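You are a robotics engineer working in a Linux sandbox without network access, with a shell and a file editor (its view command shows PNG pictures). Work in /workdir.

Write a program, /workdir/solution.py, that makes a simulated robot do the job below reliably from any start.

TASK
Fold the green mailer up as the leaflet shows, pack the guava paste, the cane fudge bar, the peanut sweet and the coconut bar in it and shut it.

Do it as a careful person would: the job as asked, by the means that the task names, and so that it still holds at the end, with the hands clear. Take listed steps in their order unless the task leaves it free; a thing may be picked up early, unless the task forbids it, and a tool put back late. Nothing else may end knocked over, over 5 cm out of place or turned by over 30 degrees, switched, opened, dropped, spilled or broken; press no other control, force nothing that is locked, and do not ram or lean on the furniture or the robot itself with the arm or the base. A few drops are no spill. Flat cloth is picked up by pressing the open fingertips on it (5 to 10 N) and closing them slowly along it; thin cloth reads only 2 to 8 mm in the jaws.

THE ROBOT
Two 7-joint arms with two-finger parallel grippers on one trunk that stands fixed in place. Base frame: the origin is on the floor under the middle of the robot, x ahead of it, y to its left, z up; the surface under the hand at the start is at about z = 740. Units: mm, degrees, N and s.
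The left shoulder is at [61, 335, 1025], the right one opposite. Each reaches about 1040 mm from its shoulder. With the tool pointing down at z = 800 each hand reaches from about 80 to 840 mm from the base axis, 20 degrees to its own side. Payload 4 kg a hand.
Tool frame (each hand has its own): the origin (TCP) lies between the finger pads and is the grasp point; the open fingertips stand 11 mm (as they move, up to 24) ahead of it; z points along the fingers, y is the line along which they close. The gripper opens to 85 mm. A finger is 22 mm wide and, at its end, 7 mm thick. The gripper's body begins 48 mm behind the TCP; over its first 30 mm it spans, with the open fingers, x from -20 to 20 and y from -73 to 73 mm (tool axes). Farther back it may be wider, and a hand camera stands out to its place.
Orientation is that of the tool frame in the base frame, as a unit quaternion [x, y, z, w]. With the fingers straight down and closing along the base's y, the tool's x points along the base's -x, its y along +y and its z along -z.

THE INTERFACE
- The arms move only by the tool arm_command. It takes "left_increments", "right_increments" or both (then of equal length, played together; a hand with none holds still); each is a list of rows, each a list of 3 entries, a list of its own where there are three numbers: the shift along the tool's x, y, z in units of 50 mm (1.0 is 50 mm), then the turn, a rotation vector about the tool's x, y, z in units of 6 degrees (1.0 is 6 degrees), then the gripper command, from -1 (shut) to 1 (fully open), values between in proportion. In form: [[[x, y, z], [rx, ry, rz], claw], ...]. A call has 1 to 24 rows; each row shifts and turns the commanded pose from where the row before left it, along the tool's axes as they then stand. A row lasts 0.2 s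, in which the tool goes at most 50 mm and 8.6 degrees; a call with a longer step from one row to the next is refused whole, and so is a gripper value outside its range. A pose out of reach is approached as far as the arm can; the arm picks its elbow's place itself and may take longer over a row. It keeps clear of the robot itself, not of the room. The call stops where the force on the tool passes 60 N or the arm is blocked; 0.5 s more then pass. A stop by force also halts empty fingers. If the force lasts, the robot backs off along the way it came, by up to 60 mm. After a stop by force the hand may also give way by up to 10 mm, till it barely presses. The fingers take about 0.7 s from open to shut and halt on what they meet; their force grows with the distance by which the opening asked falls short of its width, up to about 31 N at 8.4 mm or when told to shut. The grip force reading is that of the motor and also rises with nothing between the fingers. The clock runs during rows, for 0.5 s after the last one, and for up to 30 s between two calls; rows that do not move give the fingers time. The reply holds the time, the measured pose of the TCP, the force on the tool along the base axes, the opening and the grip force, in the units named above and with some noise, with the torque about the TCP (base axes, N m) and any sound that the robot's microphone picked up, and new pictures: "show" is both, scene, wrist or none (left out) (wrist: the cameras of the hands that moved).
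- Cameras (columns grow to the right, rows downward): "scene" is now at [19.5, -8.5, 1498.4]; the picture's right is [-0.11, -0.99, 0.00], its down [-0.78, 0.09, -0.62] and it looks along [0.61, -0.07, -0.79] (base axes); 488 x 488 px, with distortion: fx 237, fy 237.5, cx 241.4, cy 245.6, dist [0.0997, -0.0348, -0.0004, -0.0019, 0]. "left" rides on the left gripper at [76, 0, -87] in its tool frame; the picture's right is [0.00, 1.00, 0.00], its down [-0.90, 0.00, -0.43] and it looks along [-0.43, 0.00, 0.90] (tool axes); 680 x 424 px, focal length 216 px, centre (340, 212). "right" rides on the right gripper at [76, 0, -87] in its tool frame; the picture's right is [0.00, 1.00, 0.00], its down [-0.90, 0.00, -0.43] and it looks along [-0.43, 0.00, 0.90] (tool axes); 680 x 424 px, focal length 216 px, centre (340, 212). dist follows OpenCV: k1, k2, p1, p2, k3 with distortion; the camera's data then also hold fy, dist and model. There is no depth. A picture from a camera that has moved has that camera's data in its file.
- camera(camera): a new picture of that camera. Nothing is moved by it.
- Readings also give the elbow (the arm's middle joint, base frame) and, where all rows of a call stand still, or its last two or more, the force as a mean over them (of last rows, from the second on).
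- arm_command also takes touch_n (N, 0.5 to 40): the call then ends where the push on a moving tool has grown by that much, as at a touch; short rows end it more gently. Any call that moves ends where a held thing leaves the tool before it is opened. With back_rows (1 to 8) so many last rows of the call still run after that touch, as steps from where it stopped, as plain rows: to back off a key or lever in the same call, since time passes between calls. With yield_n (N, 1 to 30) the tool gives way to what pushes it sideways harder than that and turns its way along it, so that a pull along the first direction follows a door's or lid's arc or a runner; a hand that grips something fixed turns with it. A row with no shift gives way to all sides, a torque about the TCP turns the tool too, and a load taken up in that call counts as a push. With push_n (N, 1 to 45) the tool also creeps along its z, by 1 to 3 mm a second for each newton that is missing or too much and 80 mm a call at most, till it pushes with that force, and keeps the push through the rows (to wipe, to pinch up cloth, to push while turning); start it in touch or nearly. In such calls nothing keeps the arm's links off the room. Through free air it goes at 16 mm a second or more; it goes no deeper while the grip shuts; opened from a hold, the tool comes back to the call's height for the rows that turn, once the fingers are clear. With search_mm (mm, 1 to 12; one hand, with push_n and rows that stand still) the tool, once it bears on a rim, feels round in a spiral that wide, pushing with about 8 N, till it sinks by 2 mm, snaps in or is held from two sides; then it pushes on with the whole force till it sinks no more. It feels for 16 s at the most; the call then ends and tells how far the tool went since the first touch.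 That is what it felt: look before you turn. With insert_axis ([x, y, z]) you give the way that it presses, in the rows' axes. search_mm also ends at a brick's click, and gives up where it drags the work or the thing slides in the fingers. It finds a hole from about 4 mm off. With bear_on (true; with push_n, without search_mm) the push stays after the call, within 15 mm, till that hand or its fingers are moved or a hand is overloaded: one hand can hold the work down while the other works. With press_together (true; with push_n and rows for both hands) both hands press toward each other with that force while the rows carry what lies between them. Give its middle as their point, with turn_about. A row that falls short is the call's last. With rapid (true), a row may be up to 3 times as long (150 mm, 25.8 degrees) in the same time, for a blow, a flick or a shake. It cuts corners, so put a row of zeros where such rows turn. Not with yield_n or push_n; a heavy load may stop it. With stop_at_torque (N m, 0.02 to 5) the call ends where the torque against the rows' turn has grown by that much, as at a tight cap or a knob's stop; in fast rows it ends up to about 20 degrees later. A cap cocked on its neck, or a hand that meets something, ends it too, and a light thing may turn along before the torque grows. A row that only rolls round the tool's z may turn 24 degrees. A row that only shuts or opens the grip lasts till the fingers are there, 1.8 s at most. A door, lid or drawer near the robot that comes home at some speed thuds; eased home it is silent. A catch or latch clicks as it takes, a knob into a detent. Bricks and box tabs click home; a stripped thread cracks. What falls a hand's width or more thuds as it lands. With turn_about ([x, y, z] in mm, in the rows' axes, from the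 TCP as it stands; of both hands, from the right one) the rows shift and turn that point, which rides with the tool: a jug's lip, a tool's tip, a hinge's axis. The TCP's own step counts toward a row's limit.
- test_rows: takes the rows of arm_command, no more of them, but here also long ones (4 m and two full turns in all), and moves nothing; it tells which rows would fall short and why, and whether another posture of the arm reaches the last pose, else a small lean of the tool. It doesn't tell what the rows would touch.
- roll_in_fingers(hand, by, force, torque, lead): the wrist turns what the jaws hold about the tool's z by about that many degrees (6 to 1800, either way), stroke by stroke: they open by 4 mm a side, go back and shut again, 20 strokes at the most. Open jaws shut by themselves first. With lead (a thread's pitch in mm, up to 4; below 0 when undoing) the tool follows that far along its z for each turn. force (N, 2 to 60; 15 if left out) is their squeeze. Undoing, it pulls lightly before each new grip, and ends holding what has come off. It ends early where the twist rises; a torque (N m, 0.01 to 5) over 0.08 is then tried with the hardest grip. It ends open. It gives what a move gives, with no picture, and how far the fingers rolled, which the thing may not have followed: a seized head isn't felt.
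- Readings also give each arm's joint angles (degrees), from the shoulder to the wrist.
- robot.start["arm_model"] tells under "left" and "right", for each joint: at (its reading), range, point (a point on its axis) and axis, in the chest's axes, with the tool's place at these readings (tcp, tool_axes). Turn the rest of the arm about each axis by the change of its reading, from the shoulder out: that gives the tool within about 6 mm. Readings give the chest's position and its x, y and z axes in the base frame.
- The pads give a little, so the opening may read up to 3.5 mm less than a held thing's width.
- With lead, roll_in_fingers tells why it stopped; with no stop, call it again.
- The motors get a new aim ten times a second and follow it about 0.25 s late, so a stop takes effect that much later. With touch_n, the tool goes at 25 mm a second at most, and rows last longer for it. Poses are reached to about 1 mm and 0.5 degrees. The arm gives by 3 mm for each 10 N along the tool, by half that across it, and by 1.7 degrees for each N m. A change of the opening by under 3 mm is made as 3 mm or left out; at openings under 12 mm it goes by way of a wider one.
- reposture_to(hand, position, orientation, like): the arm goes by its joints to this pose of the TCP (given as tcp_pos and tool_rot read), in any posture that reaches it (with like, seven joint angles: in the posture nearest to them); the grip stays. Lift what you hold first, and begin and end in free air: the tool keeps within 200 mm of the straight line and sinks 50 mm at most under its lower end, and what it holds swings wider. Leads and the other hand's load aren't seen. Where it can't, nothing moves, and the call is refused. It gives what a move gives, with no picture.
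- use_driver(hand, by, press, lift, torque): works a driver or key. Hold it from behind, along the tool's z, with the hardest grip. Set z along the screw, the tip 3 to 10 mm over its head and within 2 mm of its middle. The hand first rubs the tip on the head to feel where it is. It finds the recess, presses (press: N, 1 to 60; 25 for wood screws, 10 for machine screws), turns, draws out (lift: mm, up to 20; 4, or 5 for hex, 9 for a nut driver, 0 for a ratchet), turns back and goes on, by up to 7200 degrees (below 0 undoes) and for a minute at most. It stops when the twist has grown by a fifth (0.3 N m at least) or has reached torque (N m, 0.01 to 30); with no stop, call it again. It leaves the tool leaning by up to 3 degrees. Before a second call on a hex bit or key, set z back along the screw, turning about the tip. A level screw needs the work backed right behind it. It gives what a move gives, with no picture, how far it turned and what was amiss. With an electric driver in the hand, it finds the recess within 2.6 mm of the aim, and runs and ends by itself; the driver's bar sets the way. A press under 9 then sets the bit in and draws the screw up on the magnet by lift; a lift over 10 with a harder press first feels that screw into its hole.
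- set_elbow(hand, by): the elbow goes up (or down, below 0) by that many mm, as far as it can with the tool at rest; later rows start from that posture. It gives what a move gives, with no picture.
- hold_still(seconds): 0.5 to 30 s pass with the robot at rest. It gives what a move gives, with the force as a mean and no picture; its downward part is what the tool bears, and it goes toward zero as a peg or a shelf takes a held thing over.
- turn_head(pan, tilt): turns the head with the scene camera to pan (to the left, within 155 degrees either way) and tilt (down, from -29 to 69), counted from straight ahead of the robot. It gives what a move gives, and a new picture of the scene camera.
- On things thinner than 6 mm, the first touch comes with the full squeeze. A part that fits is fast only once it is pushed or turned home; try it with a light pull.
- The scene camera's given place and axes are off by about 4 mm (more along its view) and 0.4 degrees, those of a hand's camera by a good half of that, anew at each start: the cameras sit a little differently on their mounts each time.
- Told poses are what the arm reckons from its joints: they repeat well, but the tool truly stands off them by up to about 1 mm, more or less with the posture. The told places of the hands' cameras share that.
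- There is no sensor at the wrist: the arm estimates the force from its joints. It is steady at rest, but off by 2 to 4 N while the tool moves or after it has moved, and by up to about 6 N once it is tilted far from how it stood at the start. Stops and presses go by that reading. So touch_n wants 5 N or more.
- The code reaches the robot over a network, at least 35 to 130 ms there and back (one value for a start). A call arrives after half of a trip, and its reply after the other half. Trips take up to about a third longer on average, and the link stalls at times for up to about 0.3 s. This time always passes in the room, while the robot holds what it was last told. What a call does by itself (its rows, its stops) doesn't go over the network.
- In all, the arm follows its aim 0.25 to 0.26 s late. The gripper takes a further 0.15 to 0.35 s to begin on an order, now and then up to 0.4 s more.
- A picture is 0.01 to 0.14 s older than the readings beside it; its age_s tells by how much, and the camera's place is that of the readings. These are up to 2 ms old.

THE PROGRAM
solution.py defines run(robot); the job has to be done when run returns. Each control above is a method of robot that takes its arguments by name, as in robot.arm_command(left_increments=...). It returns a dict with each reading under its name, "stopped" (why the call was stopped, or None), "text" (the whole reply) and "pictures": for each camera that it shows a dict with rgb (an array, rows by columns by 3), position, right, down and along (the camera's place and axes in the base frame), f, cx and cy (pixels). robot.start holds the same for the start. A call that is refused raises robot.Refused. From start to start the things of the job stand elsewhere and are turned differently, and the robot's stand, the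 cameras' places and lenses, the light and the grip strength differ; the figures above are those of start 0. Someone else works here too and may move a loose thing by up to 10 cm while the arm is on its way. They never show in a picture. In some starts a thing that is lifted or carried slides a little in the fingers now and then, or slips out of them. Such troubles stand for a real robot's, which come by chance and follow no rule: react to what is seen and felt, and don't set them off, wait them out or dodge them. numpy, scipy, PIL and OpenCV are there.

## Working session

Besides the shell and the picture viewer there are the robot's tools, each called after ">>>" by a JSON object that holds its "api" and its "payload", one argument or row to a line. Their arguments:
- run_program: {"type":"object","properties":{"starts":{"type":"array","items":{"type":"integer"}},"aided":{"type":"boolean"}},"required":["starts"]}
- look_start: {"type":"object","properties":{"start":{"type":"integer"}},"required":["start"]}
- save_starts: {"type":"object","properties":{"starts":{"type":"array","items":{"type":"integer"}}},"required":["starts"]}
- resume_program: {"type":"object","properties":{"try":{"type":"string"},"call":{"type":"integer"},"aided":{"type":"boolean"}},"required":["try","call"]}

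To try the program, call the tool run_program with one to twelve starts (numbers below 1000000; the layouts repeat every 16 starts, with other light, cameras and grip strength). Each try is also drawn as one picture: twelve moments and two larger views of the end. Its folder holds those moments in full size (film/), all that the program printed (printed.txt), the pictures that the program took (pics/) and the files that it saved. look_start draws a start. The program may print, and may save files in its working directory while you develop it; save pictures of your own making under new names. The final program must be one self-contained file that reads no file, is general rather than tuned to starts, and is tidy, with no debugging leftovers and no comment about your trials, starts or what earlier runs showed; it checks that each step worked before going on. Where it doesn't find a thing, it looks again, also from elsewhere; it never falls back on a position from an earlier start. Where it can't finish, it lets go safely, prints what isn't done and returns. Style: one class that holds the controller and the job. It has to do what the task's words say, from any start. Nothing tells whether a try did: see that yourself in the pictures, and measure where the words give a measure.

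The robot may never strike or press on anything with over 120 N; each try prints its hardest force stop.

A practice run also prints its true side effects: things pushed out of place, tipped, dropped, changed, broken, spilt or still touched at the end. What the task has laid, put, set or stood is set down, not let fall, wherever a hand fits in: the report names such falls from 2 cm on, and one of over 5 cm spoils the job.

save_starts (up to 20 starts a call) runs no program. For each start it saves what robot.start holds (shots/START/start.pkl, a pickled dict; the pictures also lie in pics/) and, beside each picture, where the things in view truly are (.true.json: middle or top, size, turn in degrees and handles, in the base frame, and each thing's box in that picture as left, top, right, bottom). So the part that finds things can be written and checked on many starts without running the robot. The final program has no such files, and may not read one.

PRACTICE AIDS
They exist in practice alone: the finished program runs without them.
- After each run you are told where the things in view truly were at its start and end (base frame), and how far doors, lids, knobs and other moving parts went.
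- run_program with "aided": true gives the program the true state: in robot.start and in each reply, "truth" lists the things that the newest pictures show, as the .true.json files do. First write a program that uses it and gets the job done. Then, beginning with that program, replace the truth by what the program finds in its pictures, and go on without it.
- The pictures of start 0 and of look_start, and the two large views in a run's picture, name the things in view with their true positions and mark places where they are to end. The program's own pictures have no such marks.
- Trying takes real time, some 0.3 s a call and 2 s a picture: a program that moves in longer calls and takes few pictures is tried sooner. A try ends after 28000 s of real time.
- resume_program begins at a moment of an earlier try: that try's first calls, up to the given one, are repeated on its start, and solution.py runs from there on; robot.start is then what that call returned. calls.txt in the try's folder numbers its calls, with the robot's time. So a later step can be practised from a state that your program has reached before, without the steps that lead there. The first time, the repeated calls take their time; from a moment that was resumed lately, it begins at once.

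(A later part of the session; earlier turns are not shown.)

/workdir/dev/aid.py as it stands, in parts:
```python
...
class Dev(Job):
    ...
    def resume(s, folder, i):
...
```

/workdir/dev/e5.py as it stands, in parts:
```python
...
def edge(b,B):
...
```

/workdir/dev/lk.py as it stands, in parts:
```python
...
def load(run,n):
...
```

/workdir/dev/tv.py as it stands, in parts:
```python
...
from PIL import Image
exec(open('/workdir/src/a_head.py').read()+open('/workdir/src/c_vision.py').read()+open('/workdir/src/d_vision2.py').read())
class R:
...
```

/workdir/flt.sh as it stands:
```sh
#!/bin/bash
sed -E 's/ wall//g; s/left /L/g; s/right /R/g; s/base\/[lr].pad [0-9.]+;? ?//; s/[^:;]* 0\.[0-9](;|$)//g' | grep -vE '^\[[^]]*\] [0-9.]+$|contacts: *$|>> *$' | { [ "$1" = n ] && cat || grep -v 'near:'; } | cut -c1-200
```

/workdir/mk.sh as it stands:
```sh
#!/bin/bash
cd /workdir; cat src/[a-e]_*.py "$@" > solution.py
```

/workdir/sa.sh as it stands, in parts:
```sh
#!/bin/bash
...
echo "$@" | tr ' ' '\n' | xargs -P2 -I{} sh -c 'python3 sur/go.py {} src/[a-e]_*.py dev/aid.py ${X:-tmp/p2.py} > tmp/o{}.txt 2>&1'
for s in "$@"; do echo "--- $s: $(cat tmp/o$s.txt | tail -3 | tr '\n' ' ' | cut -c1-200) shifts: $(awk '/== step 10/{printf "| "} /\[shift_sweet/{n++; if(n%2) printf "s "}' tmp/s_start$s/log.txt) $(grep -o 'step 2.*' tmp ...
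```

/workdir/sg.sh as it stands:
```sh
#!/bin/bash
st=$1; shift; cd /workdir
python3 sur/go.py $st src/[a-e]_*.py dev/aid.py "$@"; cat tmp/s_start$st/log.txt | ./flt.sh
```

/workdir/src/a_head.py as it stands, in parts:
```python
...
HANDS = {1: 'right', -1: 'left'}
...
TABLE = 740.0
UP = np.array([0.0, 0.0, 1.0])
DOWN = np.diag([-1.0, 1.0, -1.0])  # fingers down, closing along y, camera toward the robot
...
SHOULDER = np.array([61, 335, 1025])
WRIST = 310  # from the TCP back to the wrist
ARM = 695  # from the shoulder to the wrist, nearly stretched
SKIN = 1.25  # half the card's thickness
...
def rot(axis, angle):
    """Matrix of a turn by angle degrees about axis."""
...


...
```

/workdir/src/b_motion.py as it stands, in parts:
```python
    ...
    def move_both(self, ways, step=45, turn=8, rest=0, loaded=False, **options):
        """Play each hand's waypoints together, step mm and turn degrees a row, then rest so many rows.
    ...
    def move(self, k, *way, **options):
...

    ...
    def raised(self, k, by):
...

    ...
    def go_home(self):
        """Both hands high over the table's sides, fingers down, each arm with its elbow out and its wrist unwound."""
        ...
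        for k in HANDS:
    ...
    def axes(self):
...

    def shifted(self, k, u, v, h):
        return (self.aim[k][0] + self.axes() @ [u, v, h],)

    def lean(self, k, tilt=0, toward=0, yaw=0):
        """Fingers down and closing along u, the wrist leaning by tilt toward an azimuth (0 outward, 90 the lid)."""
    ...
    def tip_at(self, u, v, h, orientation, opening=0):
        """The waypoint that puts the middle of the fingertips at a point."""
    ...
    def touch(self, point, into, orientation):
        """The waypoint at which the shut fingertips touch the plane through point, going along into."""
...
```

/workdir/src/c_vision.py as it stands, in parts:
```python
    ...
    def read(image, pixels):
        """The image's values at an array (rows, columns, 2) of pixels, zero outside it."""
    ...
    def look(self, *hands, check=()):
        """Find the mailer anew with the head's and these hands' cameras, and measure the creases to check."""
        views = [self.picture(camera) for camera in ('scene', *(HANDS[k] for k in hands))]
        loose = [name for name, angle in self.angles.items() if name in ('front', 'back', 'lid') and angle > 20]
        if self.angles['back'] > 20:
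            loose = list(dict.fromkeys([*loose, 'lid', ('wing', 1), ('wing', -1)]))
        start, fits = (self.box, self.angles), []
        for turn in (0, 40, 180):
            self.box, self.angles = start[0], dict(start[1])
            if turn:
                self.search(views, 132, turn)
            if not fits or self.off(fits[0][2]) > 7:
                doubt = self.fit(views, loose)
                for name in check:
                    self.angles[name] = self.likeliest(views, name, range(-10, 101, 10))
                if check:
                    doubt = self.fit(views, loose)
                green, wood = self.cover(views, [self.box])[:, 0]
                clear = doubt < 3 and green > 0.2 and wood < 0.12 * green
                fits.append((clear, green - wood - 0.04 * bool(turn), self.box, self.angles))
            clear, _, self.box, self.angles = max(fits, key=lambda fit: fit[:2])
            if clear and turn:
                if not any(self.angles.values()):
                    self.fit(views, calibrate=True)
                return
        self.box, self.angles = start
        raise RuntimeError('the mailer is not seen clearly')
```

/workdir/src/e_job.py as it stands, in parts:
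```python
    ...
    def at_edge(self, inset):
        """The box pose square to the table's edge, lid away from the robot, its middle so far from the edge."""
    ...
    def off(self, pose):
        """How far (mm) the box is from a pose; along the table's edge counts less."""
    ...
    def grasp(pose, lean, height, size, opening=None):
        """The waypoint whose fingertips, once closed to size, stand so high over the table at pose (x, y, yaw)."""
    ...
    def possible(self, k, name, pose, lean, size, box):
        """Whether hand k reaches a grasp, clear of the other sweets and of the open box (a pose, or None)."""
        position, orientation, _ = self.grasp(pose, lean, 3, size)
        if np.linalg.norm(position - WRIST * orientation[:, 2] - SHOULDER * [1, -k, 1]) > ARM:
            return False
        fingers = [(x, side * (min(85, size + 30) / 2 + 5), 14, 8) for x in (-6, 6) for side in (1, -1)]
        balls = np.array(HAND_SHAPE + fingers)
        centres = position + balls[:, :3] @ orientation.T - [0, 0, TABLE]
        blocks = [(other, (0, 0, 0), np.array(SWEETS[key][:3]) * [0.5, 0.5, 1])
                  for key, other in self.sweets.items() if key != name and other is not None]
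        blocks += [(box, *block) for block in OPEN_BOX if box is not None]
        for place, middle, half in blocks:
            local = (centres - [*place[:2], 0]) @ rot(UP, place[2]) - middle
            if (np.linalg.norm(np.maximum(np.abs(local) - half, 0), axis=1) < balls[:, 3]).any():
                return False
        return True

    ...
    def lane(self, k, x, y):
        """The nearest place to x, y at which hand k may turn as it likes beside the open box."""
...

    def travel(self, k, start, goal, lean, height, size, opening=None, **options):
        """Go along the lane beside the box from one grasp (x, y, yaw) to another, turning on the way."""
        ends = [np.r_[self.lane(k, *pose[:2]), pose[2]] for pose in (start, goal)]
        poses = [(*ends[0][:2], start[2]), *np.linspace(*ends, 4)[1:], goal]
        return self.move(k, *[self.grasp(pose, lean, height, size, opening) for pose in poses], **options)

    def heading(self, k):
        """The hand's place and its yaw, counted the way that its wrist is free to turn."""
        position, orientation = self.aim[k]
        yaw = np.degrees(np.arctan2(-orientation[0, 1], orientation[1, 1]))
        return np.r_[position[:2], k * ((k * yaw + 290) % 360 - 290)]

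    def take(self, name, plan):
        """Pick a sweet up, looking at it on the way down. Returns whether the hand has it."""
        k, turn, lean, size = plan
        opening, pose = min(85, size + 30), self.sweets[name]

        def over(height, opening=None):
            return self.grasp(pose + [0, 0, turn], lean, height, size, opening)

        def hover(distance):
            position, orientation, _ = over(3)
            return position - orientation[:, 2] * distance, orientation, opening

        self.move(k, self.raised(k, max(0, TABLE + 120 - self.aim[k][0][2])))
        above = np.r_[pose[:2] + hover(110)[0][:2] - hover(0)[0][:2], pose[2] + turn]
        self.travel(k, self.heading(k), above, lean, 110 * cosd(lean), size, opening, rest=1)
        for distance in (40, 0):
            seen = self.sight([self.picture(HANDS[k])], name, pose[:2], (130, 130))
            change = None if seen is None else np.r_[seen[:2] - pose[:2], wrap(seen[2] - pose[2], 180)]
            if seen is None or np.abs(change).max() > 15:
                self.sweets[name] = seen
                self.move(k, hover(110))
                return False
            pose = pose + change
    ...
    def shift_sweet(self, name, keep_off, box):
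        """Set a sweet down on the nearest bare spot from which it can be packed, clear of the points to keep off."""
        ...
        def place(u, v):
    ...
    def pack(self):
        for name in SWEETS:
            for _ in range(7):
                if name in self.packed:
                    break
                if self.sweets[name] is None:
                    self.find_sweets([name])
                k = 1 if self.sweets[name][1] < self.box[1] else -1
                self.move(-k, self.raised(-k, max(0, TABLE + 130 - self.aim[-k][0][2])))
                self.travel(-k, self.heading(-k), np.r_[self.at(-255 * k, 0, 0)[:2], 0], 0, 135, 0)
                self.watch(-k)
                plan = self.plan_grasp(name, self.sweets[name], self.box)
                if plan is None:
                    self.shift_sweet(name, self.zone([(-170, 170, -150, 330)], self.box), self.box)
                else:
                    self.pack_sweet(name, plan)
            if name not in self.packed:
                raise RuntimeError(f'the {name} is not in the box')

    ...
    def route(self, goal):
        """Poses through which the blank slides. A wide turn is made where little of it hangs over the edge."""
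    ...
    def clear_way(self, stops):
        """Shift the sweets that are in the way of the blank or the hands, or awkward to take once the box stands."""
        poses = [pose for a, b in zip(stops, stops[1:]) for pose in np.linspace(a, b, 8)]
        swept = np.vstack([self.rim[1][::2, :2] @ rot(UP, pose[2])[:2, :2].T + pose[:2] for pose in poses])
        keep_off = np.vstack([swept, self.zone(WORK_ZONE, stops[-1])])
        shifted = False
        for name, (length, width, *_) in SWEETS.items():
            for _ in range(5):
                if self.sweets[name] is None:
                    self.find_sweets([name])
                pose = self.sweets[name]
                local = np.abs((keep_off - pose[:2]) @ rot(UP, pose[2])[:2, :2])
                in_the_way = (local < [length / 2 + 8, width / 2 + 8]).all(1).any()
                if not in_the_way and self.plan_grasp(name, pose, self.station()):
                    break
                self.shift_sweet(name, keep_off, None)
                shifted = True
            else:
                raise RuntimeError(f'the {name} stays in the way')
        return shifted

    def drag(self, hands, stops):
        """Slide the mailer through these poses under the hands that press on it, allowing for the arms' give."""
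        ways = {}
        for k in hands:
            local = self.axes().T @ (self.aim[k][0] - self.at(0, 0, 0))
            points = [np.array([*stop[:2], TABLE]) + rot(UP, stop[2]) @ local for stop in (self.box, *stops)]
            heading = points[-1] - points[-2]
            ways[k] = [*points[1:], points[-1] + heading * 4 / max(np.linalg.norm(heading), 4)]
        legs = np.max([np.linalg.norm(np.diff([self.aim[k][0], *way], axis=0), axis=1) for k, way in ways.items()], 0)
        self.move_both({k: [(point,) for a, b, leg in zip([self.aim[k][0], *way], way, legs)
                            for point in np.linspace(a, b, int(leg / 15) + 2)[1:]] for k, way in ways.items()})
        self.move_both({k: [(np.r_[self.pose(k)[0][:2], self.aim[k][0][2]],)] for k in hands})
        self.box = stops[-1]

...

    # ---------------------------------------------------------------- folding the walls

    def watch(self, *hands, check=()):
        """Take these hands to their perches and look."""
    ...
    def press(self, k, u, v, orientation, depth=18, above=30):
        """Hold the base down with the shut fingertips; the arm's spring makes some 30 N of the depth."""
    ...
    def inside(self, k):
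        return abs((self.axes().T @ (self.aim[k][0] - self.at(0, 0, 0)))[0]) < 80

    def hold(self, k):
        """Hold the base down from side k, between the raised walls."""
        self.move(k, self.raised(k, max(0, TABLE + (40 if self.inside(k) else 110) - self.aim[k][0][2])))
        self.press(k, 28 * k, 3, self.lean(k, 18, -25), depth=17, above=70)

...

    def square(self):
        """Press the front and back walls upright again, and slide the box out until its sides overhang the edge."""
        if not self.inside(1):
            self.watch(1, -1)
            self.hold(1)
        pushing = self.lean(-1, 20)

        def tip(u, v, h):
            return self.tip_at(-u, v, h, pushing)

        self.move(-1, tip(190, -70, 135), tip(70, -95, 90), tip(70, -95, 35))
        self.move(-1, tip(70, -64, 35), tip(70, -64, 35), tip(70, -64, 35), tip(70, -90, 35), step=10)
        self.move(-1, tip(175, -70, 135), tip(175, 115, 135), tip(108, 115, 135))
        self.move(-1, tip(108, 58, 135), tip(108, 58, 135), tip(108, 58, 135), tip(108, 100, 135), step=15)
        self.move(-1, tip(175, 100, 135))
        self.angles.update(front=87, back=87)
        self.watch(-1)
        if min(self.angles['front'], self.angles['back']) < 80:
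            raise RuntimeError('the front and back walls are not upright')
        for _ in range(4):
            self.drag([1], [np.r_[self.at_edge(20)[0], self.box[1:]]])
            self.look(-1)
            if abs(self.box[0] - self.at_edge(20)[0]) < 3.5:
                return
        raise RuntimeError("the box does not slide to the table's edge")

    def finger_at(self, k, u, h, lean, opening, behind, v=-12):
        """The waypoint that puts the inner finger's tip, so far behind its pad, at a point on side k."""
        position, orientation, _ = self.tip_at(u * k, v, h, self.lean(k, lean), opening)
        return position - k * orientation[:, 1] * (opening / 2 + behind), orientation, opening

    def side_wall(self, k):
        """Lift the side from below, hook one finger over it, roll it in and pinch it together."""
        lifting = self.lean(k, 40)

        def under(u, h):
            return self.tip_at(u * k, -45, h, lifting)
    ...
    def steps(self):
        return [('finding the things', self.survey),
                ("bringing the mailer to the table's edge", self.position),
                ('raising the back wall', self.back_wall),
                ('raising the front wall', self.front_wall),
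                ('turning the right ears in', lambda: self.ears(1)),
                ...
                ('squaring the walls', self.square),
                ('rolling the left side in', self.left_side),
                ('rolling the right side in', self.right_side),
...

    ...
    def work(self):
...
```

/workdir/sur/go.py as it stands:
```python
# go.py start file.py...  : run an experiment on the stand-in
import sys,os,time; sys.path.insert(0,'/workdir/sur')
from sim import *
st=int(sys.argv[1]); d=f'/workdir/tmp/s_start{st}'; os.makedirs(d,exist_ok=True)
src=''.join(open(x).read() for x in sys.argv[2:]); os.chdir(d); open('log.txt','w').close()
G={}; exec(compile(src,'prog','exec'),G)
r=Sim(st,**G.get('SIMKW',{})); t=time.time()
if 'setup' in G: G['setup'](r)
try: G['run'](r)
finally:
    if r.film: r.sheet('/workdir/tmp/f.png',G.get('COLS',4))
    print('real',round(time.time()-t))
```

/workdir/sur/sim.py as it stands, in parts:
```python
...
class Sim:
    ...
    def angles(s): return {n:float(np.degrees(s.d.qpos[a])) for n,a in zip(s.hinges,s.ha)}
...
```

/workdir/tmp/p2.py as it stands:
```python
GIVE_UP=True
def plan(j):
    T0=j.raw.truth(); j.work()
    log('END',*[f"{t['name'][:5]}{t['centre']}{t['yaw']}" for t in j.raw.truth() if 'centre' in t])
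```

```bash
cd /workdir && python3 - <<'E'
p='src/e_job.py'; s=open(p).read()
def between(a,b,new):
    global s
    i=s.index(a); j=s.index(b,i); s=s[:i]+new+s[j:]
s=s.replace("""        if np.linalg.norm(position - WRIST * orientation[:, 2] - SHOULDER * [1, -k, 1]) > ARM:
            return False
""","""        wrist = position - WRIST * orientation[:, 2] - SHOULDER * [1, -k, 1]
        if max(np.linalg.norm(wrist + up) for up in (0, 100 * UP, -110 * orientation[:, 2])) > ARM:
            return False
""")
between("    def travel(self","    def heading",'''    def travel(self, k, goal, lean, height, size, opening=None, **options):
        """Go to a grasp (x, y, yaw) by the lane beside the box. The hand turns where the arm has room to."""
        def at(place, yaw=goal[2]):
            return self.grasp((*place[:2], yaw), lean, height, size, opening)

        x, y, z = self.aim[k][0]
        way = [(np.r_[self.lane(k, x, y), z],)]
        if not np.allclose(at(goal)[1], self.aim[k][1], atol=0.15):
            corner = self.lane(k, min(x, 600), y)
            way += [(np.r_[corner, z],), *[at(corner, yaw) for yaw in np.linspace(self.yaw(k), goal[2], 4)[1:]]]
        return self.move(k, *way, at(self.lane(k, *goal[:2])), at(goal), **options)

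''')
between("    def heading","    def take",'''    def yaw(self, k):
        """The hand's yaw, counted the way that its wrist is free to turn."""
        orientation = self.aim[k][1]
        return k * ((k * np.degrees(np.arctan2(-orientation[0, 1], orientation[1, 1])) + 290) % 360 - 290)

    def retire(self, k):
        """Take the hand up and into its lane, facing ahead."""
        self.move(k, self.raised(k, max(0, TABLE + 125 - self.aim[k][0][2])))
        self.travel(k, np.r_[self.lane(k, min(self.aim[k][0][0], 600), 0), 0], 0, 125, 0)

''')
s=s.replace("self.travel(k, self.heading(k), ","self.travel(k, ")
s=s.replace("""                self.move(-k, self.raised(-k, max(0, TABLE + 130 - self.aim[-k][0][2])))
                self.travel(-k, self.heading(-k), np.r_[self.at(-255 * k, 0, 0)[:2], 0], 0, 135, 0)
""","""                self.retire(-k)
""")
s=s.replace("""                self.shift_sweet(name, keep_off, None)
                shifted = True
""","""                self.shift_sweet(name, keep_off, None)
                self.retire(1 if pose[1] < 0 else -1)
                shifted = True
""")
between("    def drag(self","    # ---------------------------------------------------------------- folding the walls",'''    def drag(self, stops):
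        """Slide the mailer through these poses under both hands, pulling on until the arms' give is made up."""
        poses = [pose for a, b in zip([self.box, *stops], stops)
                 for pose in np.linspace(a, b, int(np.linalg.norm((b - a) * [1, 1, 2.5]) / 15) + 2)[1:]]
        tips = {k: self.local(k)[:2] for k in HANDS}
        ways = {k: [(np.r_[pose[:2] + rot(UP, pose[2])[:2, :2] @ tips[k], self.aim[k][0][2]],) for pose in poses]
                for k in HANDS}
        self.move_both(ways)
        for _ in range(4):
            behind = {k: (ways[k][-1][0] - self.pose(k)[0]) * [1, 1, 0] for k in HANDS}
            if max(map(np.linalg.norm, behind.values())) < 1.5:
                break
            self.move_both({k: [(self.aim[k][0] + behind[k],)] for k in HANDS})
        self.move_both({k: [(np.r_[self.pose(k)[0][:2], self.aim[k][0][2]],)] for k in HANDS})
        self.box = stops[-1]

    def slide(self, tips, stops):
        """Press on the flat blank at tips and drag it, for as long as the fingertips stay where they were put."""
        self.move_both({k: [self.tip_at(*tips[k], 60, DOWN), self.tip_at(*tips[k], 12, DOWN)] for k in HANDS})
        self.move_both({k: [self.tip_at(*tips[k], -6, DOWN)] for k in HANDS}, step=8)
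        for _ in range(4):
            self.look(1, -1)
            if self.off(stops[-1]) < 2.5 or max(np.linalg.norm(self.local(k)[:2] - tips[k]) for k in HANDS) > 14:
                break
            self.drag(stops)
            stops = stops[-1:]
        self.move_both({k: [self.raised(k, 20), self.raised(k, 125)] for k in HANDS})

    def position(self):
        """Slide the blank to where its front wall overhangs the table's edge."""
        goal = self.at_edge(50)
        for _ in range(12):
            self.move_both({k: [([self.edge[0] + 150, -215 * k, 930], rot([1, 0, 0], 15 * k) @ DOWN, 0)]
                            for k in HANDS}, rest=1)
            self.look(1, -1)
            stops = self.route(goal)
            if self.clear_way(stops):
                continue
            if self.off(goal) < 4:
                return self.go_home()
            yaw, middle = stops[-1][2], [0, 24]
            if len(stops) > 2:
                stops = [stop for stop in stops[:-1] if abs(stop[2] - stops[0][2]) < 75]
                yaw, middle = (stops[0][2] + stops[-1][2]) / 2, [0, 10]
            self.slide({k: rot(UP, -yaw)[:2, :2] @ [0, -105 * k] + middle for k in HANDS}, stops[1:])
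        raise RuntimeError('the mailer does not slide to its place')

''')
s=s.replace("""        return abs((self.axes().T @ (self.aim[k][0] - self.at(0, 0, 0)))[0]) < 80""","""        return abs(self.local(k)[0]) < 80""")
s=s.replace("self.press(k, 28 * k, 3, self.lean(k, 18, -25), depth=17, above=70)","self.press(k, 28 * k, 8, self.lean(k, 18, -25), depth=17, above=70 if not self.inside(k) else 20)")
between("    def square(self)","    def finger_at",'''    def square(self):
        """Press the front and back walls upright again."""
        if not self.inside(1):
            self.watch(1, -1)
            self.hold(1)

        def tip(u, v, h, lean):
            return self.tip_at(-u, v, h, self.lean(-1, lean))

        self.move(-1, tip(190, -70, 135, 20), tip(70, -95, 90, 20), tip(70, -95, 35, 20))
        self.move(-1, tip(70, -64, 35, 20), step=10, rest=2)
        self.move(-1, tip(70, -90, 35, 20), tip(175, -70, 110, 30), tip(190, 105, 70, 55), tip(76, 100, 40, 55))
        self.move(-1, tip(76, 63, 40, 55), step=10, rest=2)
        self.move(-1, tip(76, 100, 40, 55), tip(190, 105, 70, 55))
        self.angles.update(front=87, back=87)
        self.watch(-1)
        if min(self.angles['front'], self.angles['back']) < 78:
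            raise RuntimeError('the front and back walls are not upright')

    def overhang(self):
        """Slide the box out until the front corners of its flat sides overhang the table's edge."""
        for _ in range(4):
            if not self.inside(1):
                self.watch(1, -1)
                self.hold(1)
            if self.off(np.r_[self.at_edge(20)[0], self.box[1], self.at_edge(20)[2]]) < 3.5:
                return
            self.move(-1, self.touch((-160, 10, 60), -UP, self.lean(-1, 25)))
            self.press(-1, -135, 14, self.lean(-1, 25), depth=10)
            self.drag([self.at_edge(19)])
            self.move(-1, self.raised(-1, 15), self.touch((-170, 14, 60), -UP, self.lean(-1, 25)))
            self.watch(-1)
            self.hold(1)
        raise RuntimeError("the box does not slide to the table's edge")

''')
s=s.replace("""                ('rolling the left side in',""","""                ('sliding the box out', self.overhang),
                ('rolling the left side in',""")
open(p,'w').write(s)
p='src/b_motion.py'; s=open(p).read()
s=s.replace("""    def shifted(self""","""    def local(self, k):
        return self.axes().T @ (self.pose(k)[0] - self.at(0, 0, 0))

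    def shifted(self""")
open(p,'w').write(s)
p='src/a_head.py'; s=open(p).read()
s=s.replace("ARM = 695","ARM = 705")
open(p,'w').write(s)
E
sed -i 's/step 10/step 11/; s/(0|1|10)/(0|1|11)/; s/(2|11)/(2|12)/' sa.sh; ./sa.sh 6 11 5 8; awk '/== step 6/{p=1} /== step 8/{p=0} p' tmp/s_start11/log.txt | ./flt.sh n
```

```text
--- 6: The mailer is folded, packed and shut. real 133  shifts: s |  t=73.0
--- 11: Trouble in shutting the lid: the mailer is not seen clearly real 104  shifts: s s s |  t=104.8
--- 5: The mailer is folded, packed and shut. real 130  shifts: s s |  t=76.6
--- 8: The mailer is folded, packed and shut. real 140  shifts: s s s s |  t=116.6
== step 6 squaring thes call 155 t=221.3
    >> near: r.bcoupler/Rfront ear 2; r.bcoupler/Rback ear 0
    >> near: r.bcoupler/Rfront ear 0; r.bcoupler/Rback ear 3
    >> near: r.bcoupler/Rfront ear 0; r.bcoupler/Rback ear 0
    >> contacts: l.link/Llid wing 6.1; lid/r.plug 1.6
    >> near: r.bcoupler/Rfront ear 0; r.bcoupler/Rback ear 3; l.bdriver/Llid wing 5; l.bcoupler/Llid wing 1; l.blink/Llid wing -0; l.bfollower/Llid wing 0; r.plug/lid -0; r.plug/Rlid wing 0
    >> contacts: l.link/Llid wing 3.8
    >> near: r.plug/lid 5; r.bcoupler/Rfront ear 2; r.bcoupler/Rback ear 0
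    >> WARN Lj5 limit
    >> near: r.bcoupler/Rfront ear 2; r.bcoupler/Rback ear 3
  look square#13 510.2,0.2,-89.2 err -0.2,1.2,-0.0 gw 0.82,0.000
== step 7 sliding the box out call 163 t=231.5
    >> near: r.bcoupler/Rfront ear 2; r.bcoupler/Rback ear 3
    >> near: r.bcoupler/Rfront ear 2; r.bcoupler/Rback ear 3
    >> near: r.bcoupler/Rfront ear 2; r.bcoupler/Rback ear 3
[press:872] 233.8 L e=-1,-0,9 F=-1,0,15
    >> near: r.bcoupler/Rfront ear 2; r.bcoupler/Rback ear 3
[drag:822] 234.5 R e=0,3,15 F=1,8,25 L e=-0,1,8 F=-1,3,14
    >> near: r.bcoupler/Rfront ear 2; r.bcoupler/Rback ear 4
[drag:827] 235.0 R e=1,4,15 F=2,11,25 L e=-0,1,8 F=-1,4,14
    >> near: r.bcoupler/Rfront ear 1; r.bcoupler/Rback ear 3
[drag:828] 235.5 R e=0,0,15 F=0,0,25 L e=-0,0,8 F=-1,0,14
    >> near: r.bcoupler/Rfront ear 1; r.bcoupler/Rback ear 3
    >> near: r.bcoupler/Rfront ear 1; r.bcoupler/Rback ear 3
  look overhang#14 483.1,-0.5,-89.6 err -0.2,1.3,-0.0 gw 0.82,0.000
    >> near: r.bcoupler/Rfront ear 4; r.bcoupler/Rback ear 5
[press:872] 239.6 R e=2,0,15 F=5,0,26
```

```bash
cd /workdir && awk '/== step 12/{p=1} p' tmp/s_start11/log.txt | ./flt.sh | grep -vE 'w=[0-9.]+/-?[0-9]+N$'; grep "look shut" tmp/s_start{5,6,8}/log.txt
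```

```text
== step 12 shutting the lid call 321 t=400.4
  look fold_wings#25 588.7,-1.1,-90.0 err -1.7,-0.6,0.2 gw 0.88,0.095
!! Trouble in shutting the lid: the mailer is not seen clearly
   TRUE green[590.4, -0.5, 741.2]-90.2 guava[590.9, 29.9, 770.5]-179.9 cane [590.8, -31.1, 770.5]-180.0 peanu[590.8, -26.1, 751.5]-0.5 cocon[591.4, 29.9, 751.5]-0.6 front=85 back=85 lid=-0 tuck=-0 Rfr
tmp/s_start5/log.txt:  look shut#27 591.9,2.1,-88.1 err -0.6,0.8,-0.0 lid=82/81 tuck=90/95 Rwin=90/87 Lwin=90/87 gw 1.00,0.000
tmp/s_start6/log.txt:  look shut#33 592.0,0.8,-88.2 err -0.8,0.1,-0.1 lid=86/90 tuck=90/90 Rwin=90/87 Lwin=90/87 gw 1.00,0.000
tmp/s_start8/log.txt:  look shut#27 591.9,0.1,-87.4 err -0.6,-0.7,0.0 lid=86/90 tuck=90/90 Rwin=90/87 Lwin=90/87 gw 1.00,0.000
```

```bash
cd /workdir && python3 - <<'E'
p='src/e_job.py'; s=open(p).read()
s=s.replace("self.press(k, 28 * k, 8,","self.press(k, 28 * k, 5,")
i=s.index("        def tip(u, v, h, lean):"); j=s.index("        self.angles.update(front=87")
s=s[:i]+'''        def before(v, h, u=70):
            return self.touch((-u, v, h), [0, 1, 0], self.lean(-1, 20))

        def behind(v, h, u=76):
            return self.touch((-u, v, h), [0, -1, 0], self.lean(-1, 55, 14, 14))

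        self.move(-1, before(-60, 135, 190), before(-84, 90), before(-84, 35))
        self.move(-1, before(-53, 35), step=10, rest=2)
        self.move(-1, before(-80, 35), before(-60, 110, 175), behind(90, 80, 200), behind(85, 40))
        self.move(-1, behind(52, 40), step=10, rest=2)
        self.move(-1, behind(85, 40), behind(90, 80, 200))
'''+s[j:]
open(p,'w').write(s)
p='src/c_vision.py'; s=open(p).read()
s=s.replace("wood < 0.12 * green","wood < (0.12 + 0.03 * len(self.packed)) * green")
open(p,'w').write(s)
E
cat > tmp/p3.py <<'E'
GIVE_UP=True
def setup(r): r.load('sim6.pkl')
def plan(j): j.resume('tmp/s_start11',6); j.last=7; j.work()
E
./sg.sh 11 tmp/p3.py >/dev/null;  cat tmp/s_start11/log.txt | ./flt.sh n | head -20
```

```text
resumed [[0.0, -0.0, 14.9], [0.0, 0.0, -0.0]]
== step 6 squaring thes call 155 t=221.4
    >> near: r.bcoupler/Rfront ear 2; r.bcoupler/Rback ear 3
    >> near: r.bcoupler/Rfront ear 2; r.bcoupler/Rback ear 3
    >> near: r.bcoupler/Rfront ear 2; r.bcoupler/Rback ear 3
    >> near: r.bcoupler/Rfront ear 2; r.bcoupler/Rback ear 3; l.blink/Llid wing 0; l.bdriver/Llid wing 3; l.bcoupler/Llid wing -0; l.bfollower/Llid wing 1; r.plug/lid -0; r.plug/Rlid wing 3
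    >> near: r.plug/lid 5; r.bcoupler/Rfront ear 0; r.bcoupler/Rback ear 3
    >> WARN Lj5 limit
    >> near: r.bcoupler/Rfront ear 2; r.bcoupler/Rback ear 3
  look square#0 511.4,0.1,-89.9 err 0.1,1.1,-0.1 gw 0.82,0.000
== step 7 sliding the box out call 163 t=231.8
    >> near: r.bcoupler/Rfront ear 2; r.bcoupler/Rback ear 3
    >> near: r.bcoupler/Rfront ear 2; r.bcoupler/Rback ear 0
    >> near: r.bcoupler/Rfront ear 2; r.bcoupler/Rback ear 3
[press:872] 234.1 L e=-0,-0,9 F=-1,0,15
    >> near: r.bcoupler/Rfront ear 2; r.bcoupler/Rback ear 3
[drag:822] 235.0 R e=0,3,15 F=1,9,25 L e=-0,1,8 F=-1,4,14
    >> near: r.bcoupler/Rfront ear 0; r.bcoupler/Rback ear 4
[drag:827] 235.5 R e=0,4,15 F=1,10,25 L e=-0,2,8 F=-1,4,14
    >> near: r.bcoupler/Rfront ear 1; r.bcoupler/Rback ear 4
```

```bash
cd /workdir && ./mk.sh dev/aid.py tmp/p.py && python3 -m py_compile solution.py
```

```text
(no output)
```

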